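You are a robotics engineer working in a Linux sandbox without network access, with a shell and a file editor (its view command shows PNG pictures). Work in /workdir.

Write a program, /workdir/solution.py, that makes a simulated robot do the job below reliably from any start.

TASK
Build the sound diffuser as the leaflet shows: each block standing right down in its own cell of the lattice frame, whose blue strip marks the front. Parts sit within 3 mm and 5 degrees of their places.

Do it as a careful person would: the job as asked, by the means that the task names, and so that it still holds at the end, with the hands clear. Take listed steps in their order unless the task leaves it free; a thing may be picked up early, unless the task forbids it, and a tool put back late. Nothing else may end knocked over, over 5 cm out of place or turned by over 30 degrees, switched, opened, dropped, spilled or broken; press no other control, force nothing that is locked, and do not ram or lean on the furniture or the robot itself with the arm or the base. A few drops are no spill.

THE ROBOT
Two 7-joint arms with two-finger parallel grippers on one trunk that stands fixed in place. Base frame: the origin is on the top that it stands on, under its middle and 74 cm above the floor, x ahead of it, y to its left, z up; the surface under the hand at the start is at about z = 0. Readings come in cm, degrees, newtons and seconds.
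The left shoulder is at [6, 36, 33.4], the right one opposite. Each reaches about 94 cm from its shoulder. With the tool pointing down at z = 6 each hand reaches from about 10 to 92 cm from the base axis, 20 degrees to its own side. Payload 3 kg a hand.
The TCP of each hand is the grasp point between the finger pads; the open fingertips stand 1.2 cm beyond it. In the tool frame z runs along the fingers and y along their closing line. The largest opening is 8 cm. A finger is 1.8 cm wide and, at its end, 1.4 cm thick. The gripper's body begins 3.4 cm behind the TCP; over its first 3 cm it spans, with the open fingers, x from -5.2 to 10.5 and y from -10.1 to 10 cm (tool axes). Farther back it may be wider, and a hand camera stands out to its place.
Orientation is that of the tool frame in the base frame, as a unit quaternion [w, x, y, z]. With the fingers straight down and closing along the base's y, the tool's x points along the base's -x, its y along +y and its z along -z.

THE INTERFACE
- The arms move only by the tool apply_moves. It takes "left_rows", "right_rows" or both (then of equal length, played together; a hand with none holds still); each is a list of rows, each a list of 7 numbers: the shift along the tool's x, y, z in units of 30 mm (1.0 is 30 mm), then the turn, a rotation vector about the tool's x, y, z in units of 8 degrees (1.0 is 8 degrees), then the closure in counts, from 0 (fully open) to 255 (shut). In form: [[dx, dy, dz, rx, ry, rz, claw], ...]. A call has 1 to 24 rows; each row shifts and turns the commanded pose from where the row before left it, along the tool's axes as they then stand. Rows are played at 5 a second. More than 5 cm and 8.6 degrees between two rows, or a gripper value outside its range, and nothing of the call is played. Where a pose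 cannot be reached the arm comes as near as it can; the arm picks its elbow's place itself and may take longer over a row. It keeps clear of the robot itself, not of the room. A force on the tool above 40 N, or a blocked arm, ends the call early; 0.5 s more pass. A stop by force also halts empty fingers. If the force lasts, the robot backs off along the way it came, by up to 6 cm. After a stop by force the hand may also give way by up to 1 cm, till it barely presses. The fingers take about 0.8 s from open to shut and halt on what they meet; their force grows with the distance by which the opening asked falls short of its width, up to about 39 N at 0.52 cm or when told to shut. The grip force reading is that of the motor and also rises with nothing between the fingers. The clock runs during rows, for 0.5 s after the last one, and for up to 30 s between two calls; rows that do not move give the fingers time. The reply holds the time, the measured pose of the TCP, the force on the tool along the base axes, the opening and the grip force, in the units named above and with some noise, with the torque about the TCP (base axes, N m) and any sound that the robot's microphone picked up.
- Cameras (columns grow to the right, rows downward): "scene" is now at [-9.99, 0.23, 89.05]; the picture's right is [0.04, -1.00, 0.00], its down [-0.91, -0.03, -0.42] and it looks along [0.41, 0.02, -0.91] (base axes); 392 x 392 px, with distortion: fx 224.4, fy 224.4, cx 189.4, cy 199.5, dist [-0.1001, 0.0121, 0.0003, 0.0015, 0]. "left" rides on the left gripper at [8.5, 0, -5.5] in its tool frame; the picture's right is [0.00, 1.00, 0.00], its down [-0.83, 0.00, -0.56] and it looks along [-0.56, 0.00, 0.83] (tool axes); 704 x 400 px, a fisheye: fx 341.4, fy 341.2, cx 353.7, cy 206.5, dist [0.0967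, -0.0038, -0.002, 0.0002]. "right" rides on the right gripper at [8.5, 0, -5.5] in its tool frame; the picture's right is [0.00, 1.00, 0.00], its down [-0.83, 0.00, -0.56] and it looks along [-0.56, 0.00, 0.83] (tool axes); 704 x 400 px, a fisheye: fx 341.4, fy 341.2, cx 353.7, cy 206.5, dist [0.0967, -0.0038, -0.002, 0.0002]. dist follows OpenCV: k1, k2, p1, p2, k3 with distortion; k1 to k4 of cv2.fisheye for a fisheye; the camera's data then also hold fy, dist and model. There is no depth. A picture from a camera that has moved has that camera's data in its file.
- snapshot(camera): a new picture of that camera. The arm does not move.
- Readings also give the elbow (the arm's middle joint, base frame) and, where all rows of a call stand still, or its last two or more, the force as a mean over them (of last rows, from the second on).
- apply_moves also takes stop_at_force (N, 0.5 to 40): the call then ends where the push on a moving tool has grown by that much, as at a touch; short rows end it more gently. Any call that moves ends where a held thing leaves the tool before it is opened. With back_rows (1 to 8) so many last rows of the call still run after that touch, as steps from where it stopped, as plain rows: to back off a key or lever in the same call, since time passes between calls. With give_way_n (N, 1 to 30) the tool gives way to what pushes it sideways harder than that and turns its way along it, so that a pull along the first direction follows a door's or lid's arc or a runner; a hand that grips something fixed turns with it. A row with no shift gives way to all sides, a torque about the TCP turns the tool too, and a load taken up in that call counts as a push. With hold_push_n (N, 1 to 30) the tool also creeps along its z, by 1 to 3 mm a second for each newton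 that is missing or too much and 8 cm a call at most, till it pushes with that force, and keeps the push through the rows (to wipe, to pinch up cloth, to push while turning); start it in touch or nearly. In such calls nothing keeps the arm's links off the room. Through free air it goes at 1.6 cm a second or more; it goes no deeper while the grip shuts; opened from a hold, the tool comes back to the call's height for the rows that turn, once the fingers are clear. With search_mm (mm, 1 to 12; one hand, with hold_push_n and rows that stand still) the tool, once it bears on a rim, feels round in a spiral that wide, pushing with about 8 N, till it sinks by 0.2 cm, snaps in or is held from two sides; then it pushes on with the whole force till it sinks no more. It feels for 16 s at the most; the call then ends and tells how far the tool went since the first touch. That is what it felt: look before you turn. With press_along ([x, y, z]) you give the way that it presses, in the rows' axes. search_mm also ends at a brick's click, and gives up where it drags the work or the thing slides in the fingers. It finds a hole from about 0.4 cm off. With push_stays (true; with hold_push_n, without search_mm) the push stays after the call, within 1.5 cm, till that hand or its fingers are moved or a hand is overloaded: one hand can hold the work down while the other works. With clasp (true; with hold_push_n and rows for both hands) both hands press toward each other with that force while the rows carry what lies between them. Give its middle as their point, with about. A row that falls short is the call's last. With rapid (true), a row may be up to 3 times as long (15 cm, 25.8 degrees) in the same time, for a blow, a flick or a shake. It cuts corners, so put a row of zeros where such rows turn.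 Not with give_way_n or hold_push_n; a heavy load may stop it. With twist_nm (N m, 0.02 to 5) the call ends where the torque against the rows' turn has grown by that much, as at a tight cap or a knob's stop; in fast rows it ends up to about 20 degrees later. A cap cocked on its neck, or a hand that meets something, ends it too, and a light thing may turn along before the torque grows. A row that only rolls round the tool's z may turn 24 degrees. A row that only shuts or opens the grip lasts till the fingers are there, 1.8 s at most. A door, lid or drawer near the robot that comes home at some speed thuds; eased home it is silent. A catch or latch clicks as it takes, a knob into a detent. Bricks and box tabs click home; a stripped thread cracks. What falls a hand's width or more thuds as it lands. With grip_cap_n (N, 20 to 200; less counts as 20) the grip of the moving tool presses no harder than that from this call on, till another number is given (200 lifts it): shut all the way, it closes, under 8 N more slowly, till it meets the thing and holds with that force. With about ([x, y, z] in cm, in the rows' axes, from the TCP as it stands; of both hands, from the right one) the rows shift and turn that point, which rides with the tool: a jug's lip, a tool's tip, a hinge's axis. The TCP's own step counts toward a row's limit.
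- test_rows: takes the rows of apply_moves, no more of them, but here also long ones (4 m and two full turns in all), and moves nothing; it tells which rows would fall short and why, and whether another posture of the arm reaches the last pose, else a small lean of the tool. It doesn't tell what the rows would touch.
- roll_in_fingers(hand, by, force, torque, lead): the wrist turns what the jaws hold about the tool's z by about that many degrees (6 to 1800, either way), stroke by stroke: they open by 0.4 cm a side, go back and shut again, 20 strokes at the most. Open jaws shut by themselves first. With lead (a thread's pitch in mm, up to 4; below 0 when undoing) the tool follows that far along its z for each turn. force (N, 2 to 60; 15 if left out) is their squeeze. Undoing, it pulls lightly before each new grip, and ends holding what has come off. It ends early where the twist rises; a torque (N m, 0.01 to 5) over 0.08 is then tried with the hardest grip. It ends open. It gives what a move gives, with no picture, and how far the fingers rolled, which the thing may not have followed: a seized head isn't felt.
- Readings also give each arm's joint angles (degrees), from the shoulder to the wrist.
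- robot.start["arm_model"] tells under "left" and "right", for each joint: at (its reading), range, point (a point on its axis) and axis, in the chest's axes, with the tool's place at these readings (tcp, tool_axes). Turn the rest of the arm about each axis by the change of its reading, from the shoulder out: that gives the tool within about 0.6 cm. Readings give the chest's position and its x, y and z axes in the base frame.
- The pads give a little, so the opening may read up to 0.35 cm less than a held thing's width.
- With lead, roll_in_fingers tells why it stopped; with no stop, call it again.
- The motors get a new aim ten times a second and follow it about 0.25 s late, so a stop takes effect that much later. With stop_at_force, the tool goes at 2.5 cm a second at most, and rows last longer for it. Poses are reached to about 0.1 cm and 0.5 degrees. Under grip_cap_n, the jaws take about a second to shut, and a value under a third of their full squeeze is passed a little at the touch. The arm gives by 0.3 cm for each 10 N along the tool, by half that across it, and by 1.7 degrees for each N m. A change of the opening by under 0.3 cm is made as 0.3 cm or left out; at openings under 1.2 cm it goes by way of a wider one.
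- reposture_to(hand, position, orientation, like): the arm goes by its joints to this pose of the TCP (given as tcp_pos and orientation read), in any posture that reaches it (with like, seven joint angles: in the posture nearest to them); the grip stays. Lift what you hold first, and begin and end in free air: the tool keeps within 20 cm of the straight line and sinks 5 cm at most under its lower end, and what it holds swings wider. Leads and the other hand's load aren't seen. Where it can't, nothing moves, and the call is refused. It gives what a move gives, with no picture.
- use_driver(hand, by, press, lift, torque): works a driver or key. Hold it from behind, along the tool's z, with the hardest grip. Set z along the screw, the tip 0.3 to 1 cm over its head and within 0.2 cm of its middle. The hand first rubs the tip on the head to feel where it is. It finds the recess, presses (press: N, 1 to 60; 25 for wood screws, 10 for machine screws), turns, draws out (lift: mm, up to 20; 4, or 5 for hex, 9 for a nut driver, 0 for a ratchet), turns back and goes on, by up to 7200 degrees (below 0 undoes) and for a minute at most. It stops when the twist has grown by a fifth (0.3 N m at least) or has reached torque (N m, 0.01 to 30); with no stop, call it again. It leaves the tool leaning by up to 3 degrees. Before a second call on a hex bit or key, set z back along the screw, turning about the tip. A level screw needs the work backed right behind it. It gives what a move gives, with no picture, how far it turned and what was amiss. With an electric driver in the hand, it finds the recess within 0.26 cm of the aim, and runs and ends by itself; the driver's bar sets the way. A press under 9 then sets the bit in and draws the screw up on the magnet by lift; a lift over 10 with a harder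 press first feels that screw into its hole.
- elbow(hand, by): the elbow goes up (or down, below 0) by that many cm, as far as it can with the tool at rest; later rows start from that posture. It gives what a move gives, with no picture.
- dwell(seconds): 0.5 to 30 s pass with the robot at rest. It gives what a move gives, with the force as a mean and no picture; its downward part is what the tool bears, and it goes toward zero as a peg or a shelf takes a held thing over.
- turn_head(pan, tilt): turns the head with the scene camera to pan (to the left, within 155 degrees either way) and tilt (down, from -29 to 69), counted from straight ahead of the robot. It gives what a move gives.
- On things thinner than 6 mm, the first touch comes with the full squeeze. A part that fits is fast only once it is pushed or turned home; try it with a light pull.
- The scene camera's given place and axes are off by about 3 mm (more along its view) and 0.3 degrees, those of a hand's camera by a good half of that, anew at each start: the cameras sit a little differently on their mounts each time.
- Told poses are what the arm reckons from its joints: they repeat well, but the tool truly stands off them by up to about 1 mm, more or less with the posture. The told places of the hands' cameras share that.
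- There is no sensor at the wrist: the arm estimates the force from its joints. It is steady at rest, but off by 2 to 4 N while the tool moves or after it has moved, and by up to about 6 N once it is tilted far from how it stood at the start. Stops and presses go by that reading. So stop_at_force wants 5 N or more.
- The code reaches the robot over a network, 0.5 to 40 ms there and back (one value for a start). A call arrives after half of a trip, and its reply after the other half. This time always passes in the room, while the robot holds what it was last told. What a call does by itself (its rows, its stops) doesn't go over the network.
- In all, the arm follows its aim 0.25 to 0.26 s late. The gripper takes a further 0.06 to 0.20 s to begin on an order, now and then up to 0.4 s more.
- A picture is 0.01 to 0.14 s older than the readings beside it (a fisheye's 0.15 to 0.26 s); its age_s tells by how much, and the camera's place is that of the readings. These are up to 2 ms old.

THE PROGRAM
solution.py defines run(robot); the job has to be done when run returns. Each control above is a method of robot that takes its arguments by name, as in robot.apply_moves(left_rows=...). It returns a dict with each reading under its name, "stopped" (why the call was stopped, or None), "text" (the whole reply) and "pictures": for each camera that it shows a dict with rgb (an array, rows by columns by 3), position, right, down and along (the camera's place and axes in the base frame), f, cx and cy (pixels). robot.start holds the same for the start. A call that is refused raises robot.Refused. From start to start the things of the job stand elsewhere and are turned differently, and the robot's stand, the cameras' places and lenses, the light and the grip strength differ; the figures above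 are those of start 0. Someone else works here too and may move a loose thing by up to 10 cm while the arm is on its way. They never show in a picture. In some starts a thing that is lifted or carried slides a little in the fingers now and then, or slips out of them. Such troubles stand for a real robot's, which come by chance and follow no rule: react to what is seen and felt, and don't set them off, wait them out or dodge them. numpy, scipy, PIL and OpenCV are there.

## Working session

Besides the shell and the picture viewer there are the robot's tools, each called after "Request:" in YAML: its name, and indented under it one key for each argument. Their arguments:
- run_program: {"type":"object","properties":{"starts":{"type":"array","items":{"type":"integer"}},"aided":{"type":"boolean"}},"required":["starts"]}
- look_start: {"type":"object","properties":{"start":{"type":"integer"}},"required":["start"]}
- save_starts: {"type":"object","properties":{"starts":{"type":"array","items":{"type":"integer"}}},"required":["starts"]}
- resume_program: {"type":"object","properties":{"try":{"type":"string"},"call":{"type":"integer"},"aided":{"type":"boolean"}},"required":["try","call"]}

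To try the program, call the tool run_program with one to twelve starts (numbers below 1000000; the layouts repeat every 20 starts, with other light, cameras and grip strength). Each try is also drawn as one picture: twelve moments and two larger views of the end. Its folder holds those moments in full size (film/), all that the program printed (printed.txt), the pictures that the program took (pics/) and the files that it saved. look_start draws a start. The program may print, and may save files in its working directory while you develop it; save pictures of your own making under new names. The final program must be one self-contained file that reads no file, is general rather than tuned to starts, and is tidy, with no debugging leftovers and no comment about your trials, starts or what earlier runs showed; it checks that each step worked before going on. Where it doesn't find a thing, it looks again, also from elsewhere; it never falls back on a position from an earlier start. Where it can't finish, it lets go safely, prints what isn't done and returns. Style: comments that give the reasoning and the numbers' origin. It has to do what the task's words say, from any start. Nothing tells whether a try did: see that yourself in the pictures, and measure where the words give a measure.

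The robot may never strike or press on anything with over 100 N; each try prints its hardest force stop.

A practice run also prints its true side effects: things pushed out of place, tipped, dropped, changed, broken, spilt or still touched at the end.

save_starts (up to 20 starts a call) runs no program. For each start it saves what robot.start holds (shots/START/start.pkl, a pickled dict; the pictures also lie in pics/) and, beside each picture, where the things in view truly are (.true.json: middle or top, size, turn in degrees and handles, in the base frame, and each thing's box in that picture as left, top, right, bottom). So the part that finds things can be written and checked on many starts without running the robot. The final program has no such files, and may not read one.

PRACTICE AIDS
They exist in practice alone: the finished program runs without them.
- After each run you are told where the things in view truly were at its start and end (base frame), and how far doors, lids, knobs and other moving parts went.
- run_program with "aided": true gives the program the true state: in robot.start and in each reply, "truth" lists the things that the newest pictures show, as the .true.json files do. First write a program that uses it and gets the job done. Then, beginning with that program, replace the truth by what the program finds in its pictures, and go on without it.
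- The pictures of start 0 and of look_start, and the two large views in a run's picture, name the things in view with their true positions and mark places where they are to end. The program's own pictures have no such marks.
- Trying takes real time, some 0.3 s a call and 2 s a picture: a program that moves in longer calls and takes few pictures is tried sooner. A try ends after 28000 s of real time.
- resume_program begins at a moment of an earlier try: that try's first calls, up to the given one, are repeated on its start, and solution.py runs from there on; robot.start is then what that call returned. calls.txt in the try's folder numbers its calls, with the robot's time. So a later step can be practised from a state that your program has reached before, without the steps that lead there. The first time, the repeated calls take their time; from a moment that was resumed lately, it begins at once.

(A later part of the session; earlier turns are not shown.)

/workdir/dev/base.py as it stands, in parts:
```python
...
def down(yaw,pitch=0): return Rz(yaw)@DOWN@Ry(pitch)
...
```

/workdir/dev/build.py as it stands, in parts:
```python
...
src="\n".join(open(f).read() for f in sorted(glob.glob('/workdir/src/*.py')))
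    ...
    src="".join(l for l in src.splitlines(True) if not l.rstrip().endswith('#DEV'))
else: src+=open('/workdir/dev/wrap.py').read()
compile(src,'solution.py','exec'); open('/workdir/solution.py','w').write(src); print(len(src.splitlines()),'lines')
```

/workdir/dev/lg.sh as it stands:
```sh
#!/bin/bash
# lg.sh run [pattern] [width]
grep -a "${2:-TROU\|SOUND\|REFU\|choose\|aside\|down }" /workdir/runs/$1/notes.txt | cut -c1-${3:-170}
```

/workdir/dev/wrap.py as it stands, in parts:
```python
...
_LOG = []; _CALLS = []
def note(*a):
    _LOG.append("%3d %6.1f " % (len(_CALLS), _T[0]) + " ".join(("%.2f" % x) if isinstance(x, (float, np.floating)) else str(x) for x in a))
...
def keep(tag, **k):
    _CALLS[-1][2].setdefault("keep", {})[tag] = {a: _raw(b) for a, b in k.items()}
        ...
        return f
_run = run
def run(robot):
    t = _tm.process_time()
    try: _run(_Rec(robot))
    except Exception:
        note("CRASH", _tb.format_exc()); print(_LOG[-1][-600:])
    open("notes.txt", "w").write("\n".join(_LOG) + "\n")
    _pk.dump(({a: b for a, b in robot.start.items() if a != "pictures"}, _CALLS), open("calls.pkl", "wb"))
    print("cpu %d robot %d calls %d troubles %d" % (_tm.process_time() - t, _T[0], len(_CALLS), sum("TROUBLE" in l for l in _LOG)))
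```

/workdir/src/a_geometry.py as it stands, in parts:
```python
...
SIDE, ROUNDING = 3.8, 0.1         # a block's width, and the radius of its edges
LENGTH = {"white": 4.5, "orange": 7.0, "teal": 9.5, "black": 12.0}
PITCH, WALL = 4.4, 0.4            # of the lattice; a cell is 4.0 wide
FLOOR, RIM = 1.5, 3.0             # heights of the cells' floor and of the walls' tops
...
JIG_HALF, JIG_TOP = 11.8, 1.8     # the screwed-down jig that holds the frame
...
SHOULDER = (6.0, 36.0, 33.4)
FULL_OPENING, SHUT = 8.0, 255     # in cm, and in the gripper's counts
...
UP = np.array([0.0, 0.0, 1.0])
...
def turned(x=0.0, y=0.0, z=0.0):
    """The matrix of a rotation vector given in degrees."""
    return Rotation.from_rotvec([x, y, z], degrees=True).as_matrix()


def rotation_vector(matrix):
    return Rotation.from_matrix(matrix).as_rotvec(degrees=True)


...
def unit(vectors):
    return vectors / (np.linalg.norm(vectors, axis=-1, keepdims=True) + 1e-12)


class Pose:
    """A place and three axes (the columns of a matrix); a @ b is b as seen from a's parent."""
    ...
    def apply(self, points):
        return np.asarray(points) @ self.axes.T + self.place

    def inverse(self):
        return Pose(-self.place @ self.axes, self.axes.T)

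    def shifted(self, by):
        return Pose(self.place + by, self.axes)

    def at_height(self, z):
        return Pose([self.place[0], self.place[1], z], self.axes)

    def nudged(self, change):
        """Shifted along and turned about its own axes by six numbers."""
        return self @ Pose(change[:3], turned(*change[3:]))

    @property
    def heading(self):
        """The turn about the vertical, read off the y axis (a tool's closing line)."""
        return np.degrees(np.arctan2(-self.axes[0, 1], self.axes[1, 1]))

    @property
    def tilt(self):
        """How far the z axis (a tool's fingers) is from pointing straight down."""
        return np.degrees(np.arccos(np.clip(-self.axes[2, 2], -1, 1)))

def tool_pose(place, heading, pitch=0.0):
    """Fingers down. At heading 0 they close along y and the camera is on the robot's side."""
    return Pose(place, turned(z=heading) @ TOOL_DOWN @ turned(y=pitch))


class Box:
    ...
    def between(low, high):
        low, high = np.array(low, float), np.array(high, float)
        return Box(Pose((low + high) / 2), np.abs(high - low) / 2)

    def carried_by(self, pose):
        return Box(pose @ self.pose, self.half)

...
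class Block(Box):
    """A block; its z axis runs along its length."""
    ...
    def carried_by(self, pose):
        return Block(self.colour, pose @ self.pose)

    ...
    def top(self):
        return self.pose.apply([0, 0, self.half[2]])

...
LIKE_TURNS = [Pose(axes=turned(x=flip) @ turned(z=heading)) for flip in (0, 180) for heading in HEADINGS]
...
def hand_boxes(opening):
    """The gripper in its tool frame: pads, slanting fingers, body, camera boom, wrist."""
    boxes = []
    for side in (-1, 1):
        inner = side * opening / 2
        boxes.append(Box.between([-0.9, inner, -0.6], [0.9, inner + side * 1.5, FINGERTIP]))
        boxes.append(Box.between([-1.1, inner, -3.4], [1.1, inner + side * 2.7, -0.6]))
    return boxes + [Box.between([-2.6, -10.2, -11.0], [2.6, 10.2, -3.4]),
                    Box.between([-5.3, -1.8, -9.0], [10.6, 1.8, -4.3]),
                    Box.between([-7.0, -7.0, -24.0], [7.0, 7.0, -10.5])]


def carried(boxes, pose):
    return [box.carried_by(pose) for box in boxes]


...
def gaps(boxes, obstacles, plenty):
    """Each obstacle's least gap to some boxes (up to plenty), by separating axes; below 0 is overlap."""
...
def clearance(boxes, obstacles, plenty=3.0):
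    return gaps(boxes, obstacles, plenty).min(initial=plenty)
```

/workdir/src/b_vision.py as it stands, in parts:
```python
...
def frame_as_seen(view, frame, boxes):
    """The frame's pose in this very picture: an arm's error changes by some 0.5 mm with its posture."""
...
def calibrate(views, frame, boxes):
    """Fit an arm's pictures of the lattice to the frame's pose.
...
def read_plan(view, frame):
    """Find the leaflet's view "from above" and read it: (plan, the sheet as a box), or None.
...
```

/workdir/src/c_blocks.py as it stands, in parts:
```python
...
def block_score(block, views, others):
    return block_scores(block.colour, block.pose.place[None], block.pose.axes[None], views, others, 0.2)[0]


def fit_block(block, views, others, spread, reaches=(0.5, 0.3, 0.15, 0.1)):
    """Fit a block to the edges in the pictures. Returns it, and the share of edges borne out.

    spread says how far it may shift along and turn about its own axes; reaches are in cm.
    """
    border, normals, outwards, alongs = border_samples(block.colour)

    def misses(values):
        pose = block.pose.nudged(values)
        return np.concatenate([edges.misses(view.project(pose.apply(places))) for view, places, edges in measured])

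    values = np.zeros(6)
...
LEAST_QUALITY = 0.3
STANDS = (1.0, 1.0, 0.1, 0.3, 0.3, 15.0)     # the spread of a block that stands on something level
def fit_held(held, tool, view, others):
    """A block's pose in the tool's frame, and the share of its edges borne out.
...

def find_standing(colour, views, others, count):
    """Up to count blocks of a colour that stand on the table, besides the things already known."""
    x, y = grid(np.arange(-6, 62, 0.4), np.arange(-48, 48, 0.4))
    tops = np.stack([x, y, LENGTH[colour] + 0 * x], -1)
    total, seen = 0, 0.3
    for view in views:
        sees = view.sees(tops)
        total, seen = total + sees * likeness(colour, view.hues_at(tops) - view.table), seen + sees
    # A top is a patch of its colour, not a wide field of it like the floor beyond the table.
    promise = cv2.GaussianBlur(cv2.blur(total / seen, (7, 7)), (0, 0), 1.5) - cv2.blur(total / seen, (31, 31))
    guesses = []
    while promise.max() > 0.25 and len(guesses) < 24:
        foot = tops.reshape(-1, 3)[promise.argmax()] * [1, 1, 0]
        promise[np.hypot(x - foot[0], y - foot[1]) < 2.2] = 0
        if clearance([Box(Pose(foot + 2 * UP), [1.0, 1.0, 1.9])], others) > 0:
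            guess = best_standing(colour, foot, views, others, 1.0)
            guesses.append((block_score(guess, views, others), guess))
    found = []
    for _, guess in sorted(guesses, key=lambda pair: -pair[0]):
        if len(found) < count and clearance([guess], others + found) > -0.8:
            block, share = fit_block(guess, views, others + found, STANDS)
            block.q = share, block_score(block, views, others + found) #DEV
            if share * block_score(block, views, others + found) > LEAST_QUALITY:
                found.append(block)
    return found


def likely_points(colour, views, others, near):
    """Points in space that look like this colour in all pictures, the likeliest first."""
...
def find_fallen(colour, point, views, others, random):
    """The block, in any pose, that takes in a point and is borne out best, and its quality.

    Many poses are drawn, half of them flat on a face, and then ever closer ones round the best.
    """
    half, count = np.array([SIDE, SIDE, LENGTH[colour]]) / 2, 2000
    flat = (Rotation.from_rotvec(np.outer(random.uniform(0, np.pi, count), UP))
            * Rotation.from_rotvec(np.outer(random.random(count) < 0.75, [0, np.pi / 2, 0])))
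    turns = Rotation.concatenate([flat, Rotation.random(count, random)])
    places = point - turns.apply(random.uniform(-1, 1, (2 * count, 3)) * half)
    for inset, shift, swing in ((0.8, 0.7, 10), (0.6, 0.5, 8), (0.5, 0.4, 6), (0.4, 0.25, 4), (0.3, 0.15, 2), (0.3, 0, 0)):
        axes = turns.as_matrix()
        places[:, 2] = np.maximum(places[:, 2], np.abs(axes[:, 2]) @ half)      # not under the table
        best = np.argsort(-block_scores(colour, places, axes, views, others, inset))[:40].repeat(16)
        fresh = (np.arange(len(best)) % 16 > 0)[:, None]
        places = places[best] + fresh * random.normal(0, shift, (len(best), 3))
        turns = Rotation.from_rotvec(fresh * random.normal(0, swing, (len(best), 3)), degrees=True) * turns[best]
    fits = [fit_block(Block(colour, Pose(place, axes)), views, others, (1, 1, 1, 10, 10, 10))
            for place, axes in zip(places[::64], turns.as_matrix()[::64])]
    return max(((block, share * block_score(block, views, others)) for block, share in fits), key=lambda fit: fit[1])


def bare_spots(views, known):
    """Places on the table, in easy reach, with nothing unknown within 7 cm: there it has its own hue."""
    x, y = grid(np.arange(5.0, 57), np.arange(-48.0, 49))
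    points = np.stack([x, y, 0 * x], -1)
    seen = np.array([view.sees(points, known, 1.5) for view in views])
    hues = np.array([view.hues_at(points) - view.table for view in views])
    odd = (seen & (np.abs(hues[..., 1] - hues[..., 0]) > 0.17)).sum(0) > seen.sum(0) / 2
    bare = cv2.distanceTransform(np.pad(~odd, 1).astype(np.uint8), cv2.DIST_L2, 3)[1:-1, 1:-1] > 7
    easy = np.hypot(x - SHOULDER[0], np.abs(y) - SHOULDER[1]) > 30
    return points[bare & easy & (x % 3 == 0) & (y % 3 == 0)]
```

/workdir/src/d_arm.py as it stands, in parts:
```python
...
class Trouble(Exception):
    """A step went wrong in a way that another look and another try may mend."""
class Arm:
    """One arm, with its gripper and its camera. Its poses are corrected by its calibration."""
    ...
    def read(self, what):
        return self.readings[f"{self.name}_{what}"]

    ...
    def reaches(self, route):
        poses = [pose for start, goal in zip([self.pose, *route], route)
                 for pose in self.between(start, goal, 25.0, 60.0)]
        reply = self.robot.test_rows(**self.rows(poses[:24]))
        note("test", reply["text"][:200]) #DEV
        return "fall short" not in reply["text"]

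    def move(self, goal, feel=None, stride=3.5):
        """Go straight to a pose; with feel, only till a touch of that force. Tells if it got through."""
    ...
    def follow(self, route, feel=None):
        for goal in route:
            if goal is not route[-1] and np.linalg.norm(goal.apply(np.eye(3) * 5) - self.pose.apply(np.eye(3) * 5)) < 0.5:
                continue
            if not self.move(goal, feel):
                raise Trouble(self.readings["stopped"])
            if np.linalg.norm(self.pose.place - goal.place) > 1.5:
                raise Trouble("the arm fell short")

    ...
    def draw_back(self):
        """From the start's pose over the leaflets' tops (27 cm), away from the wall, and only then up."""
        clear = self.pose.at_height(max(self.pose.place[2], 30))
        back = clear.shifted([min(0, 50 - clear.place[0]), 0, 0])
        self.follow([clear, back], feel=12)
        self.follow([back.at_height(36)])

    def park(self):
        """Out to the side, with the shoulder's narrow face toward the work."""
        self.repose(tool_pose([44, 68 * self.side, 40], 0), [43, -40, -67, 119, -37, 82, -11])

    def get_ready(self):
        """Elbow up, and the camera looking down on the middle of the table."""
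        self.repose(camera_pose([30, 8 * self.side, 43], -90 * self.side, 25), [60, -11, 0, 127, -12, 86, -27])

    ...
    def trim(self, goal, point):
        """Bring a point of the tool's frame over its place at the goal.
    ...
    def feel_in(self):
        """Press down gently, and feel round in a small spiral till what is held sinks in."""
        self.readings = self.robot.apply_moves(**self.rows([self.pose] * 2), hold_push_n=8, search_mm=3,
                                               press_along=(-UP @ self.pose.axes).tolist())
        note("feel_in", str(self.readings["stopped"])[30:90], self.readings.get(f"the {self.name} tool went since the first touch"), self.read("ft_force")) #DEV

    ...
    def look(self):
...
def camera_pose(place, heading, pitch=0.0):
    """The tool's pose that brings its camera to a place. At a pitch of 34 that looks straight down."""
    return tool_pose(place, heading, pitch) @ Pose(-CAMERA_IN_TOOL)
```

```bash
cd /workdir && python3 - <<'E'
p='/workdir/src/a_geometry.py'; s=open(p).read()
s=s.replace("Box.between([-7.0, -7.0, -24.0], [7.0, 7.0, -10.5])]","Box.between([-6.0, -6.0, -24.0], [6.0, 6.0, -10.5])]")
s=s.replace('''    @property
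    def heading(self):''','''    def jogged(self, change):
        """Shifted along and turned on the spot about its parent's axes by six numbers."""
        return Pose(self.place + change[:3], turned(*change[3:]) @ self.axes)

    def distance(self, other):
        """How far apart two poses are, counting a turn by what it moves at 10 cm."""
        return np.linalg.norm(self.apply(10 * np.eye(3)) - other.apply(10 * np.eye(3)), axis=1).max()

    @property
    def heading(self):''')
open(p,'w').write(s)
p='/workdir/src/c_blocks.py'; s=open(p).read()
s=s.replace("block.pose.nudged(values)","block.pose.jogged(values)").replace("turn about its own axes; reaches","turn about the base's axes; reaches")
s=s.replace("> 0.17)).sum(0)","> 0.25)).sum(0)").replace("SHOULDER[1]) > 30","SHOULDER[1]) > 23")
s=s.replace('''def find_standing(''','''def confirm(block, views, others, spread=STANDS):
    """The block fitted to the pictures, and how well its edges and its colour bear that out."""
    block, share = fit_block(block, views, others, spread)
    return block, share * block_score(block, views, others)


def find_standing(''')
s=s.replace('''            block, share = fit_block(guess, views, others + found, STANDS)
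            block.q = share, block_score(block, views, others + found) #DEV
            if share * block_score(block, views, others + found) > LEAST_QUALITY:
''','''            block, quality = confirm(guess, views, others + found)
            block.q = quality #DEV
            if quality > LEAST_QUALITY:
''')
s=s.replace('''    fits = [fit_block(Block(colour, Pose(place, axes)), views, others, (1, 1, 1, 10, 10, 10))
            for place, axes in zip(places[::64], turns.as_matrix()[::64])]
    return max(((block, share * block_score(block, views, others)) for block, share in fits), key=lambda fit: fit[1])
''','''    fits = [confirm(Block(colour, Pose(place, axes)), views, others, (1, 1, 1, 10, 10, 10))
            for place, axes in zip(places[::64], turns.as_matrix()[::64])]
    # Two blocks cannot be in one place: that is a known block seen again.
    blocks = [box for box in others if isinstance(box, Block)]
    return max(((block, quality * (clearance([block], blocks) > -0.6)) for block, quality in fits),
               key=lambda fit: fit[1])
''')
open(p,'w').write(s)
p='/workdir/src/d_arm.py'; s=open(p).read()
s=s.replace("np.linalg.norm(goal.apply(np.eye(3) * 5) - self.pose.apply(np.eye(3) * 5)) < 0.5","goal.distance(self.pose) < 0.4")
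open(p,'w').write(s)
E
cat > src/e_job.py <<'E'

# ---------------------------------------------------------------- the job

TABLE = Box.between([-100, -100, -5], [100, 100, 0])
LEAST_ROOM = 0.25                 # the hand's box model and the fitted poses are good to about this
LET_GO = 4.8                      # the opening that frees a block without touching its neighbours
STAND_OFF = 4.2                   # backed off this far from the deepest grip, the tips are 1 cm over the block
CARRY_ROOM = 3.0                  # round a carried block, as it may slide in the fingers

# hold is the tool's pose in the block's axes. A grasp leads either straight to a cell, or to a spot aside.
Grasp = collections.namedtuple("Grasp", "merit arm block hold opening to_cell in_way")


class GiveUp(Exception):
    """The job cannot be finished."""


def holds_on(block):
    """The ways to have a block between the fingers: (turn of its axes, TCP, pitch, opening, merit)."""
    half = block.half[2]
    for turn in LIKE_TURNS:
        upward = (block.pose @ turn).axes[2]
        if block.lean < 25:
            # A deep grip outlasts a slide; a shallow one keeps the hand over taller neighbours.
            # Deeper than 2 cm, the block's top leaves the camera's picture.
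            points = [((0, 0, half - depth), merit) for depth, merit
                      in ((2.0, 0.8), (1.5, 0.7), (1.0, 0.4), (0.6, 0.1), (0.2, -0.5)) if upward[2] > 0]
        else:
            points = [((0.8 * np.sign(upward[0]), 0, along), 0.5) for along in (half - 1.5, 0.0)]
        for (point, merit), pitch, opening in itertools.product(points, range(-120, 121, 12), (5.6, 4.7)):
            yield turn, point, pitch, opening, merit + 0.25 * (opening - 5.6)


def backed_off(pose, distance):
    """As steeply up as the fingers can go without moving sideways against what is between them."""
    closing = pose.axes[:, 1]
    return pose.shifted(unit(UP - closing * closing[2]) * distance)


class Job:
    def __init__(self, robot):
        self.robot = robot
        self.arms = [Arm(robot, "left"), Arm(robot, "right")]
        self.arm = self.arms[1]           # the one at work
        self.frame = self.plan = None
        # The camera mast's round foot, its bracket and its pole, the arms' feet, and the wall's foam.
        self.fixed = [Box.between([-5, -4.5, 0], [4.5, 4.5, 5]), Box.between([-6, -2.7, 0], [8.1, 2.7, 10.3]),
                      Box(Pose([-4, 0, 45], turned(y=-8)), [2.5, 2.0, 36]),
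                      *(Box(Pose([3, SHOULDER[1] * side, 15]), [10, 8, 15]) for side in (1, -1)),
                      Box.between([65, -100, 0], [80, 100, 100])]
        self.loose, self.placed, self.spots = [], {}, []
        self.held = None                  # the block in the fingers, in the tool's frame
        self.last_seen = np.zeros(3)      # where the block in work was last known to be
        self.tried = []                   # the poses of all grasps so far
        self.random = np.random.default_rng(0)

    def obstacles(self, but=None):
        return [box for box in [*self.fixed, *self.loose, *self.placed.values()] if box is not but]

    def free_cells(self, colour):
        return [cell for cell in self.plan if self.plan[cell] == colour and cell not in self.placed]

    def missing(self, colour):
        return len(self.free_cells(colour)) - sum(block.colour == colour for block in self.loose)

    def seated(self, cell, frame=None):
        """The block that belongs in a cell, where it belongs."""
        colour = self.plan[cell]
        middle = [(1.5 - cell[0]) * PITCH, (1.5 - cell[1]) * PITCH, FLOOR + LENGTH[colour] / 2]
        return Block(colour, (frame or self.frame) @ Pose(middle))

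    def is_seated(self, block, cell):
        """The task allows 3 mm and 5 degrees; a block caught on the rim stands 1.5 cm too high."""
        return np.linalg.norm(block.pose.place - self.seated(cell).pose.place) < 0.3 and block.lean < 3.5

    # ------------------------------------------------------------ getting about

    def route(self, goal, lowest, by_middle):
        """Up or down, across, and down: the lowest clear way to a pose, or None."""
        start, obstacles = self.arm.pose, [TABLE, *self.obstacles()]
        hand = hand_boxes(SIDE if self.held else FULL_OPENING)
        margins = [1.5 if isinstance(box, Block) else 0.2 for box in obstacles]   # fixed boxes are generous

        def clear(pose):
            return ((gaps(carried(hand, pose), obstacles, 1.5) >= margins).all()
                    and not (self.held and clearance([self.held.carried_by(pose)], obstacles) < CARRY_ROOM - 0.2))

        for height in np.arange(max(lowest, goal.place[2]), 46, 1.5):
            first, last = start.at_height(height), goal.at_height(height)
            corners = [[30, 0]] if by_middle else [[start.place[0], goal.place[1]], [goal.place[0], start.place[1]]]
            ways = [[first, Pose([*corner, height], end.axes), last] for corner in corners for end in (goal, start)]
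            for way in ways if by_middle else [[first, last], *ways]:
                if clear(first) and all(clear(pose) for a, b in zip(way, way[1:])
                                        for pose in self.arm.between(a, b, 2.0)):
                    return [*way, goal]
        return None

    def way_to(self, goal, *then):
        """A clear route to a pose, if the arm can go along it and on through some more poses."""
        for lowest, by_middle in ((0, False), (0, True), (30, False)):
            way = self.route(goal, lowest, by_middle)
            if way and self.arm.reaches([*way, *then]):
                return way
        return None

    def take_turn(self, arm):
        """Only one arm is over the table at a time."""
        if arm is not self.arm:
            self.arm.park()
            self.arm = arm
        arm.get_ready()

    def looks_from(self, goals):
        """Pictures from those of some poses that the arm can get to."""
        for goal in goals:
            way = self.way_to(goal)
            if way:
                self.arm.follow(way)
                yield self.arm.look()

    def overlook(self, arm):
        """Two pictures from high up, which take in the middle and this arm's half of the table."""
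        self.take_turn(arm)
        return [arm.look(), *self.looks_from([camera_pose([30, 26 * arm.side, 43], -90 * arm.side, 25)])]

    def look_round(self, point):
        """Up to three close pictures of a place, from different sides."""
        aimed = Pose([point[0], point[1], 0])
        poses = [aimed @ Pose(axes=turned(z=heading)) @ camera_pose([-10, 0, max(point[2], 6) + 22], 0, 10)
                 for heading in range(0, 360, 45)]
        self.take_turn(min(self.arms, key=lambda arm: sorted(map(arm.strain, poses))[4] + 0.2 * (arm is not self.arm)))
        poses = sorted((pose for pose in poses if self.arm.strain(pose) < 1.2), key=self.arm.wrist)
        return list(itertools.islice(self.looks_from(poses[::2] + poses[1::2]), 3))

    # ------------------------------------------------------------ getting to know the scene

    def seek_frame(self, views):
        elsewhere = (camera_pose([x, y, 40], heading, 15) for x, y, heading in ((18, 0, 0), (30, -12, 90), (42, 0, 180)))
        self.frame = next(filter(None, map(find_frame, itertools.chain(views, self.looks_from(elsewhere)))), None)
        if not self.frame:
            raise GiveUp("the frame was not found")
        self.fixed += [Box(self.frame @ Pose(UP * RIM / 2), [2 * PITCH + WALL / 2] * 2 + [RIM / 2]),
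                       Box(self.frame @ Pose(UP * JIG_TOP / 2), [JIG_HALF, JIG_HALF, JIG_TOP / 2])]

    def read_leaflet(self):
        for view in self.looks_from(self.frame @ camera_pose([x, y, z], 0, pitch) for x, y, z, pitch
                                    in ((3, -12, 33, 0), (0, -4, 34, 0), (-4, -10, 36, -10), (6, -18, 36, 5))):
            reading = read_plan(view, self.frame)
            if reading:
                self.plan, sheet = reading
                self.fixed.append(sheet)
                return
        raise GiveUp("the leaflet could not be read")

    def calibrate_arm(self, high_view):
        """Pictures of the lattice from all round, with the fingertips 3 cm over the tallest block."""
        arm, views = self.arm, [high_view]
        for turn in (0, 25):
            views += self.looks_from(
                self.frame @ Pose(axes=turned(z=turn)) @ camera_pose([x, y * arm.side, 22], heading * arm.side)
                for x, y, heading in ((11, 0, -180), (0, 12, -90), (-11, 0, 0), (-6, -9, 30)))
            mount, offset, share = calibrate(views, self.frame, [])
            note("calib", len(views), mount.place, rotation_vector(mount.axes), offset.apply(self.frame.place) - self.frame.place, rotation_vector(offset.axes), share) #DEV
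            if len(views) > 3 and share > 0.6:
                arm.mount, arm.offset = mount, offset
                return
        raise GiveUp(f"the {arm.name} camera's pictures do not fit the lattice")

    def prepare(self):
        for arm in self.arms:
            arm.draw_back()
        overviews = []
        for arm in self.arms:
            views = self.overlook(arm)
            if not self.frame:
                self.seek_frame(views)
                self.read_leaflet()
            self.calibrate_arm(views[0])
            for view in views:
                view.pose = arm.offset @ view.told @ arm.mount
            overviews += views
        for colour in ("teal", "orange", "black", "white"):     # the plainest first: they hide the others
            self.loose += find_standing(colour, overviews, self.obstacles(), 4)
        note("loose", [(b.colour[0], b.pose.place[:2].round(1).tolist(), round(float(b.q), 2)) for b in self.loose]) #DEV
        self.last_seen = self.frame.place
        self.hunt(overviews)
        self.spots = bare_spots(overviews, self.obstacles())

    def survey(self):
        """Look over the table again: keep the loose blocks that are where they were, and hunt for the rest."""
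        views = [view for arm in sorted(self.arms, key=lambda arm: arm is not self.arm) for view in self.overlook(arm)]
        for block in list(self.loose):
            fitted, quality = confirm(block, views, self.obstacles(but=block))
            if quality < LEAST_QUALITY:
                note("gone", block.colour, block.pose.place, quality) #DEV
                self.loose.remove(block)
            else:
                block.pose = fitted.pose
        self.hunt(views)

    def hunt(self, overviews):
        """Find the blocks that are missing, however they lie, by close looks at all that has their colour."""
        close = {}

        def views_near(point):
            place = next((place for place in close if np.hypot(*(point - place)[:2]) < 8), tuple(point))
            if place not in close:
                close[place] = self.look_round(point)
            return close[place]

        for colour in ("teal", "orange", "black", "white"):
            for _ in range(self.missing(colour)):
                views = overviews + views_near(self.last_seen)
                for point in itertools.islice(likely_points(colour, views, self.obstacles(), self.last_seen), 6):
                    block, quality = find_fallen(colour, point, overviews + views_near(point), self.obstacles(), self.random)
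                    note("hunt", colour, point, block.pose.place, "lean", block.lean, "q", quality, len(views_near(point))) #DEV
                    if quality > LEAST_QUALITY:
                        cells = [cell for cell in self.free_cells(colour) if self.is_seated(block, cell)]
                        if cells:
                            self.placed[cells[0]] = self.seated(cells[0])
                        else:
                            self.loose.append(block)
                        break

    # ------------------------------------------------------------ choosing

    def room(self, boxes, but=None):
        """The loose blocks that are in the way of some boxes, and the room (up to 1 cm) without those."""
        obstacles = [TABLE, *self.obstacles(but)]
        gap = gaps(boxes, obstacles, 1.0)
        in_way = {box for box, room in zip(obstacles, gap) if room < LEAST_ROOM and box in self.loose}
        return in_way, min(room for box, room in zip(obstacles, gap) if box not in in_way)

    def settings(self, arm, held, but=None):
        """The ways to seat a held block in a free cell, the best first: (merit, cell, pose, in_way)."""
        ways = []
        for cell in self.free_cells(held.colour):
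            seated = self.seated(cell)
            covering = {block for block in self.loose if block is not but and clearance([seated], [block]) < 0}
            for pose in (seated.pose @ turn @ held.pose.inverse() for turn in LIKE_TURNS):
                # Tilted further, the camera no longer sees both the block's top and a side.
                if pose.tilt < 28 and (strain := arm.strain(pose.at_height(12))) < 1.5:
                    in_way, room = self.room(carried(hand_boxes(LET_GO), pose), but)
                    if room > LEAST_ROOM:
                        ways.append((room - strain - 2 * len(in_way | covering), cell, pose, in_way | covering))
        return sorted(ways, key=lambda way: -way[0])

    def grasps(self, block, to_seat):
        """All grasps of a block that nothing hinders but other loose blocks. Each extra carry costs 2."""
        settings = functools.cache(lambda arm, point, pitch: self.settings(
            arm, Block(block.colour, tool_pose(point, 0, pitch).inverse()), block) if to_seat and abs(pitch) < 28 else [])
        for turn, point, pitch, opening, merit in holds_on(block):
            grip = tool_pose(point, 0, pitch)
            pose, hand = block.pose @ turn @ grip, hand_boxes(opening)
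            if pose.tilt > 62 or clearance(carried(hand[4:], pose), [block]) < LEAST_ROOM:
                continue
            in_way, room = self.room(carried(hand, pose) + carried(hand, backed_off(pose, STAND_OFF)), block)
            if room < LEAST_ROOM:
                continue
            stands_up = abs(pitch) <= 60 and clearance(carried(hand, grip.shifted(UP * block.half[2])), [TABLE]) > 0.3
            merit += room - 2 * len(in_way) - max(pose.tilt, abs(pitch) * stands_up) / 30
            # If the block is still here after a grasp from this side, that one failed: prefer another.
            merit -= 2 * sum(pose.distance(tried) < 3 for tried in self.tried)
            for arm in self.arms:
                strain = arm.strain(pose.shifted(UP * STAND_OFF))
                if strain > 2.5:
                    continue
                for seating, _, _, hindering in settings(arm, point, pitch)[:1]:
                    yield Grasp(merit - strain + min(seating - 0.6, 0), arm, block, turn @ grip, opening, True,
                                in_way | hindering)
                yield Grasp(merit - strain - (2.5 if stands_up else 5), arm, block, turn @ grip, opening, False, in_way)

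    def choose(self, blocks, to_seat, waiting=()):
        """The best grasp of one of some blocks, or of what stands in its way; with the route to it."""
        grasps = [grasp for block in blocks for grasp in self.grasps(block, to_seat)
                  if not grasp.in_way & set(waiting)]
        # Among grasps of about the same merit, the arm at work comes first.
        grasps.sort(key=lambda grasp: (-(grasp.merit // 0.6), grasp.arm is not self.arm, -grasp.merit))
        out_of_reach, stuck = [], set()
        for grasp in grasps:
            pose = grasp.block.pose @ grasp.hold
            if grasp.in_way & stuck or any(arm is grasp.arm and pose.distance(other) < 1.2 for arm, other in out_of_reach):
                continue
            self.take_turn(grasp.arm)
            near = backed_off(pose, STAND_OFF)
            hover = near.at_height(max(16.0, near.place[2] + 3))
            way = self.way_to(hover, near, pose, hover)
            if not way:
                out_of_reach.append((grasp.arm, pose))
                continue
            note("choose", grasp.arm.name, grasp.block.colour, grasp.block.pose.place, round(pose.heading), "tilt", round(pose.tilt), "depth", grasp.block.half[2] - abs(grasp.hold.place[2]), grasp.opening, "merit", grasp.merit, "cell" if grasp.to_cell else "ASIDE", "in_way", len(grasp.in_way), "failed", len(out_of_reach)) #DEV
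            if not grasp.in_way:
                return grasp, way
            choice = len(waiting) < 3 and self.choose(grasp.in_way, False, (*waiting, grasp.block))
            if choice:
                return choice
            stuck |= grasp.in_way
        return None

    # ------------------------------------------------------------ taking

    def sight(self, block):
        """Look at a loose block, and bring its pose up to date. Tells whether it is there."""
        view, others = self.arm.look(), self.obstacles(but=block)
        fitted, share = fit_block(block, [view], others, STANDS)
        note("sight", (fitted.pose.place - block.pose.place) * 10, rotation_vector(fitted.pose.axes @ block.pose.axes.T), round(share, 2)) #DEV
        keep("sight", block=block, others=others) #DEV
        if share > 0.5:
            block.pose = fitted.pose
        return share > 0.35

    def take(self, grasp, way):
        arm, block = self.arm, grasp.block
        self.last_seen = block.pose.place
        arm.grip(FULL_OPENING)
        arm.follow(way)
        self.sight(block)
        arm.grip(grasp.opening)
        self.tried.append(block.pose @ grasp.hold)
        arm.follow([backed_off(block.pose @ grasp.hold, STAND_OFF)], feel=9)
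        # Someone may have moved it while the hand came down.
        if not self.sight(block):
            self.loose.remove(block)
            raise Trouble("the block is not where it was")
        arm.follow([backed_off(block.pose @ grasp.hold, STAND_OFF - 0.5), block.pose @ grasp.hold], feel=8)
        arm.grip(0)
        self.loose.remove(block)
        if not arm.holds_block:
            raise Trouble("the fingers did not close on the block")
        self.held = block.carried_by(arm.pose.inverse())

    def measure(self):
        """Look at the block in the fingers, and bring its pose there up to date."""
        view, old = self.arm.look(), self.held
        keep("measure", block=self.held.carried_by(self.arm.pose), others=self.obstacles(), frame=self.frame) #DEV
        self.held, share = fit_held(self.held, self.arm.pose, view, self.obstacles())
        note("measure", "SLID" if self.held.pose.distance(old.pose) > 0.5 else "", self.held.pose.place, "chg", (self.held.pose.place - old.pose.place) * 10, rotation_vector(self.held.pose.axes @ old.pose.axes.T), round(share, 2)) #DEV
        return view

    def aligned(self, target):
        """The tool's pose that brings the held block to a pose, by the least turn."""
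        return min((target @ turn @ self.held.pose.inverse() for turn in LIKE_TURNS),
                   key=lambda pose: np.linalg.norm(pose.axes - self.arm.pose.axes))

    def let_go(self):
        self.held, self.last_seen = None, self.arm.pose.place
        self.arm.grip(max(LET_GO, min(self.arm.opening + 0.8, FULL_OPENING)))
        self.arm.follow([backed_off(self.arm.pose, STAND_OFF + 0.3)])

    # ------------------------------------------------------------ setting aside

    def restings(self):
        """The ways to set the held block down on the table, the best first: (block, tool's pose)."""
        arm, colour, obstacles, ways = self.arm, self.held.colour, self.obstacles(), []
        # A good spot has a hand's width of space round it, and is not close under a shoulder.
        worth = [clearance([Box(Pose(spot + UP), [1, 1, 1])], obstacles, 11.0) / 4
                 + min(0, np.hypot(spot[0] - SHOULDER[0], abs(spot[1]) - SHOULDER[1]) - 32) / 6 for spot in self.spots]
        for index in np.argsort(worth)[::-1][:50]:
            for heading, (rest, height, merit) in itertools.product(range(0, 180, 30), (
                    (np.eye(3), LENGTH[colour] / 2, 5), (turned(y=90), SIDE / 2, 0))):
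                block = Block(colour, Pose(self.spots[index] + UP * height, turned(z=heading) @ rest))
                for pose in (block.pose @ turn @ self.held.pose.inverse() for turn in LIKE_TURNS):
                    if pose.tilt < 65 and abs(pose.axes[2, 1]) < 0.5:
                        ways.append((merit + worth[index] - 2 * arm.strain(pose), block, pose))
        for _, block, pose in sorted(ways, key=lambda way: -way[0]):
            hand = carried(hand_boxes(LET_GO), pose)
            if clearance(hand + [block], obstacles) > 1.0 and clearance(hand, [TABLE]) > LEAST_ROOM:
                yield block, pose

    def carry_aside(self):
        out_of_reach = []
        for block, pose in self.restings():
            if all(pose.distance(other) > 7 for other in out_of_reach):
                way = self.way_to(pose.shifted(UP * CARRY_ROOM), pose)
                if way:
                    note("aside", block.pose.place, round(block.lean), round(pose.heading), round(pose.tilt), "failed", len(out_of_reach)) #DEV
                    self.arm.follow(way)
                    return block
                out_of_reach.append(pose)
        raise Trouble("there is no spot to set the block down")

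    def set_aside(self):
        """Set the held block down where there is room, upright if the grip allows it."""
        arm, block = self.arm, self.carry_aside()
        self.measure()
        pose = self.aligned(block.pose)
        arm.follow([pose.shifted(UP * 2)], feel=8)
        arm.move(pose.shifted(-UP * 0.8), feel=7, stride=0.3)
        note("down", self.held.carried_by(arm.pose).pose.place - block.pose.place) #DEV
        self.let_go()
        if not self.sight(block):
            raise Trouble("the block did not stay where it was set down")
        self.loose.append(block)

    # ------------------------------------------------------------ setting in

    def carry_to_cell(self):
        """Bring the held block over a free cell of its colour, if this grip allows that. Tells which."""
        for _, cell, goal, in_way in self.settings(self.arm, self.held):
            around = [block.top[2] for other, block in self.placed.items()
                      if max(abs(other[0] - cell[0]), abs(other[1] - cell[1])) == 1]
            way = not in_way and self.way_to(goal.shifted(UP * (max([RIM, *around]) + CARRY_ROOM - FLOOR)), goal)
            if way:
                note("carry", cell, round(goal.heading), "height", way[0].place[2], len(way), "merit", _) #DEV
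                dev_drop(self, way) #DEV
                self.arm.follow(way)
                return cell
        return None

    def lower_into(self, cell):
        """Line the held block up by a picture of it and of the lattice, and lower it. Tells if it went in."""
        arm, before = self.arm, self.held.pose
        view = self.measure()
        if self.held.pose.distance(before) > 0.8:       # it has slid: the hand needs another pose
            return False
        frame = frame_as_seen(view, self.frame, [self.held.carried_by(arm.pose), *self.loose, *self.placed.values()])
        goal = self.aligned(self.seated(cell, frame).pose)
        foot = min((self.held.top, self.held.foot), key=lambda end: goal.apply(end)[2])
        arm.follow([goal.at_height(arm.pose.place[2])])
        arm.trim(goal, foot)
        if not arm.move(arm.pose.at_height(goal.place[2] + RIM + 0.4 - FLOOR), feel=8):
            return False
        arm.trim(goal, foot)
        # The aim lies under the cell's floor, so that the move always ends by touch.
        arm.move(arm.pose.at_height(goal.place[2] - 1.3), feel=7, stride=0.3)
        note("foot", arm.pose.apply(foot), (arm.pose.apply(foot) - self.seated(cell).foot) * 10) #DEV
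        if arm.pose.apply(foot)[2] > FLOOR + 0.5:
            arm.feel_in()
            note("foot2", arm.pose.apply(foot), (arm.pose.apply(foot) - self.seated(cell).foot) * 10) #DEV
        return arm.pose.apply(foot)[2] < RIM - 0.8

    def set_in(self):
        """Seat the held block. Tells whether it is out of the hand."""
        for _ in range(4):
            cell = self.carry_to_cell()
            if not cell:
                break
            if self.lower_into(cell):
                self.let_go()
                view, others = self.arm.look(), self.obstacles()
                block, share = fit_block(self.seated(cell), [view], others, (0.2, 0.2, 0.5, 1, 1, 3))
                keep("placed", block=self.seated(cell), others=others, frame=self.frame) #DEV
                note("placed", (block.pose.place - self.seated(cell).pose.place) * 10, block.lean, share) #DEV
                if share < 0.4 or not self.is_seated(block, cell):
                    raise Trouble("the block does not stand right in its cell")
                self.placed[cell] = self.seated(cell)
                return True
        return False

    # ------------------------------------------------------------ the whole

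    def recover(self):
        """After a trouble, get the hand empty and up, and find out where everything is."""
        if self.held and self.arm.holds_block:
            self.arm.follow([self.arm.pose.shifted(UP * CARRY_ROOM)])
            self.measure()
            self.set_aside()
        elif self.arm.claw == SHUT:
            self.let_go()
        self.survey()

    def step(self, colour):
        """Seat one block of a colour, or do one of the moves that lead to that."""
        choice = self.choose([block for block in self.loose if block.colour == colour], True)
        if not choice:
            raise Trouble(f"no {colour} block can be taken")
        self.take(*choice)
        if not (choice[0].to_cell and self.set_in()):
            self.set_aside()

    def build(self):
        trouble = None
        for colour in LENGTH:
            attempts = collections.Counter()
            while free := len(self.free_cells(colour)):
                attempts[free] += 1
                if attempts[free] > 10:
                    raise GiveUp(trouble or f"no {colour} block could be brought to its cell")
                try:
                    if trouble:
                        self.recover()
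                    else:
                        self.step(colour)
                    trouble = None
                except (Trouble, self.robot.Refused) as error:
                    note("TROUBLE", error) #DEV
                    trouble = error


def run(robot):
    job = Job(robot)
    try:
        job.prepare()
        job.build()
    except GiveUp as reason:
        print("Not done:", reason)
    job.arm.park()
E
python3 - <<'E'
p='/workdir/dev/wrap.py'; s=open(p).read()
s=s.replace("_run = run\n",'''DROP = 0.0
SALT = 0
_RND = [None]; _DROPS = [0]
def dev_drop(job, way):
    if _RND[0] is None: _RND[0] = np.random.default_rng([SALT, int(abs(job.robot.start["left_tcp_pos"][1]) * 100)])
    r = _RND[0]
    if r.random() >= DROP: return
    arm = job.arm; arm.follow(way[:1])
    poses = [p for a, b in zip(way, way[1:]) for p in arm.between(a, b)]
    n = int(r.random() ** 0.7 * len(poses))
    if n: arm.readings = job.robot.apply_moves(**arm.rows(poses[:min(n, 24)]))
    if n > 24: arm.readings = job.robot.apply_moves(**arm.rows(poses[24:min(n, 48)]))
    n = min(n, 48)
    rows = arm.rows((poses[n:] + poses[-1:] * 3)[:3])
    for row in list(rows.values())[0]: row[6] = 90
    note("FAKEDROP", job.held.colour, job.held.carried_by(arm.pose).foot); _DROPS[0] += 1
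    arm.readings = job.robot.apply_moves(**rows)
    arm.rest(); arm.grip(0)
    raise Trouble("fake slip")
_run = run
''')
s=s.replace('print(_LOG[-1][-600:])','print(_LOG[-1][-300:])').replace('''sum("TROUBLE" in l for l in _LOG)))''','''sum("TROUBLE" in l for l in _LOG)), "drops", _DROPS[0], "slid", sum("SLID" in l for l in _LOG))''')
open(p,'w').write(s)
p='/workdir/dev/build.py'; s=open(p).read()
s=s.replace("else: src+=open('/workdir/dev/wrap.py').read()","else:\n    src+=open('/workdir/dev/wrap.py').read()\n    if len(sys.argv)>2: src=src.replace('DROP = 0.0','DROP = '+sys.argv[1]).replace('SALT = 0','SALT = '+sys.argv[2])")
open(p,'w').write(s)
E
python3 dev/build.py && python3 dev/plan.py 0 | head -6
```

```text
1403 lines
0 1532 2.5425055027008057
   [ 2.2 18.7] right 59 0 5.6 True 0 1.75
   [ 2.2 18.7] right 59 0 5.6 True 0 1.65
   [ 2.2 18.7] right 59 0 4.7 True 0 1.53
   [ 2.2 18.7] right 59 0 4.7 True 0 1.43
   [12.1 18.9] right 148 0 5.6 True 0 0.98
```

Request:
run_program:
  starts: [0,16,4]
  aided: true

```text
start 0: the program ran to its end; ended at 913 s after 645 calls; force stops 1, the hardest at 64 N; side effects: none; picture: runs/018_start0/film.png
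truly, at the start (base frame, cm): white block middle [2.2, 18.7, 2.3], turned -121.0 degrees; white block middle [12.1, 18.9, 2.3], turned -122.0 degrees; white block middle [12.6, -13.0, 2.3], turned -74.0 degrees; white block middle [14.8, -21.9, 2.3], turned -87.0 degrees; orange block middle [22.0, 25.2, 3.5], turned -84.0 degrees; orange block middle [21.8, 17.6, 3.5], turned -87.0 degrees; orange block middle [21.3, -12.9, 3.5], turned -83.0 degrees; orange block middle [22.5, -20.4, 3.5], turned -94.0 degrees; teal block middle [29.7, 25.2, 4.8], turned -82.0 degrees; teal block middle [28.3, 18.5, 4.8], turned -83.0 degrees; teal block middle [28.3, -12.6, 4.8], turned -85.0 degrees; teal block middle [30.0, -19.5, 4.8], turned -89.0 degrees; black block middle [38.1, 28.9, 6.0], turned -78.0 degrees; black block middle [37.2, 21.5, 6.0], turned -89.0 degrees; black block middle [35.3, -12.1, 6.0], turned -87.0 degrees; black block middle [36.9, -24.1, 6.0], turned -67.0 degrees
truly, at the end (base frame, cm): white block middle [31.5, 4.7, 3.8], turned -90.0 degrees; white block middle [22.8, 9.2, 3.8], turned -180.0 degrees; white block middle [27.2, -4.1, 3.8], turned 0.0 degrees; white block middle [18.4, 0.3, 3.8], turned -180.0 degrees; orange block middle [18.4, 9.2, 5.0], turned 90.0 degrees; orange block middle [31.6, -4.1, 5.0], turned 180.0 degrees; orange block middle [27.1, 4.8, 5.0], turned 90.0 degrees; orange block middle [22.8, 0.4, 5.0], turned -90.0 degrees; teal block middle [27.2, 0.3, 6.3], turned 180.0 degrees; teal block middle [18.3, 4.7, 6.3], turned -90.0 degrees; teal block middle [22.7, -4.0, 6.3], turned 1.0 degrees; teal block middle [31.5, 9.1, 6.3], turned -90.0 degrees; black block middle [22.8, 4.8, 7.5], turned 0.0 degrees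; black block middle [27.2, 9.1, 7.5], turned 0.0 degrees; black block middle [18.3, -4.1, 7.5], turned 0.0 degrees; black block middle [31.6, 0.4, 7.5], turned 90.0 degrees
cpu 102 robot 913 calls 645 troubles 0 drops 0 slid 0

start 16: the program ran to its end; ended at 465 s after 346 calls; force stops 0; side effects: none; picture: runs/018_start16/film.png
truly, at the start (base frame, cm): white block middle [18.8, 25.4, 2.3], turned -107.0 degrees; white block middle [12.8, 5.5, 2.3], turned -54.0 degrees; white block middle [8.2, -5.3, 2.3], turned -86.0 degrees; white block middle [21.4, -18.7, 2.3], turned -92.0 degrees; orange block middle [26.4, 25.1, 3.5], turned -80.0 degrees; orange block middle [26.5, 18.9, 3.5], turned -100.0 degrees; orange block middle [27.2, -13.1, 3.5], turned -88.0 degrees; orange block middle [27.4, -24.1, 3.5], turned -105.0 degrees; teal block middle [34.2, 24.3, 4.8], turned -70.0 degrees; teal block middle [33.7, 18.2, 4.8], turned -94.0 degrees; teal block middle [34.1, -13.3, 4.8], turned -89.0 degrees; teal block middle [34.0, -24.2, 4.8], turned -73.0 degrees; black block middle [42.9, 27.9, 6.0], turned -120.0 degrees; black block middle [40.7, 20.8, 6.0], turned -83.0 degrees; black block middle [41.8, -13.3, 6.0], turned -86.0 degrees; black block middle [41.5, -23.2, 6.0], turned -70.0 degrees
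truly, at the end (base frame, cm): white block middle [23.4, 0.4, 3.8], turned -90.0 degrees; white block middle [27.8, 9.2, 3.8], turned -90.0 degrees; white block middle [8.2, -5.3, 2.3], turned -86.0 degrees; white block middle [36.6, 4.7, 3.8], turned 0.0 degrees; orange block middle [48.0, -36.0, 3.5], turned -120.0 degrees; orange block middle [26.5, 18.9, 3.5], turned -100.0 degrees; orange block middle [27.2, -13.1, 3.5], turned -88.0 degrees; orange block middle [27.4, -24.1, 3.5], turned -105.0 degrees; teal block middle [34.2, 24.3, 4.8], turned -70.0 degrees; teal block middle [33.7, 18.2, 4.8], turned -94.0 degrees; teal block middle [34.1, -13.3, 4.8], turned -89.0 degrees; teal block middle [34.0, -24.2, 4.8], turned -73.0 degrees; black block middle [42.9, 27.9, 6.0], turned -120.0 degrees; black block middle [40.7, 20.8, 6.0], turned -83.0 degrees; black block middle [41.8, -13.3, 6.0], turned -86.0 degrees; black block middle [41.5, -23.2, 6.0], turned -70.0 degrees
Not done: no white block could be brought to its cell
cpu 56 robot 464 calls 346 troubles 6 drops 0 slid 0

start 4: the program ran to its end; ended at 1330 s after 906 calls; force stops 1, the hardest at 40 N; side effects: none; picture: runs/018_start4/film.png
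truly, at the start (base frame, cm): white block middle [21.3, 26.2, 2.3], turned -49.0 degrees; white block middle [20.3, 19.4, 2.3], turned -86.0 degrees; white block middle [18.5, -8.8, 2.3], turned -82.0 degrees; white block middle [25.8, -19.6, 2.3], turned -65.0 degrees; orange block middle [32.4, 24.8, 3.5], turned -83.0 degrees; orange block middle [31.6, 18.3, 3.5], turned -81.0 degrees; orange block middle [32.2, -13.1, 3.5], turned -88.0 degrees; orange block middle [32.3, -25.2, 3.5], turned 175.0 degrees; teal block middle [45.6, 25.2, 4.8], turned -99.0 degrees; teal block middle [38.3, 22.7, 4.8], turned -91.0 degrees; teal block middle [37.8, -13.6, 4.8], turned -93.0 degrees; teal block middle [38.7, -24.8, 4.8], turned -87.0 degrees; black block middle [41.6, 31.6, 6.0], turned -87.0 degrees; black block middle [45.3, 17.6, 6.0], turned -92.0 degrees; black block middle [46.6, -12.5, 6.0], turned -99.0 degrees; black block middle [46.3, -21.2, 6.0], turned -54.0 degrees
truly, at the end (base frame, cm): white block middle [41.7, 4.6, 3.8], turned -90.0 degrees; white block middle [28.5, 0.2, 3.8], turned 0.0 degrees; white block middle [32.9, 9.0, 3.8], turned 0.0 degrees; white block middle [37.2, -4.1, 3.8], turned 0.0 degrees; orange block middle [37.3, 4.6, 5.0], turned -180.0 degrees; orange block middle [41.7, -4.1, 5.0], turned 180.0 degrees; orange block middle [32.9, 0.2, 5.0], turned -90.0 degrees; orange block middle [28.4, 9.1, 5.0], turned 180.0 degrees; teal block middle [32.9, -4.2, 6.3], turned -89.0 degrees; teal block middle [28.5, 4.6, 6.3], turned -91.0 degrees; teal block middle [41.6, 9.0, 6.3], turned -180.0 degrees; teal block middle [37.2, 0.3, 6.3], turned 0.0 degrees; black block middle [37.2, 9.1, 7.5], turned 0.0 degrees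; black block middle [32.9, 4.7, 7.5], turned 180.0 degrees; black block middle [28.5, -4.2, 7.5], turned -180.0 degrees; black block middle [41.6, 0.2, 7.5], turned -90.0 degrees
cpu 166 robot 1330 calls 906 troubles 5 drops 0 slid 1
```

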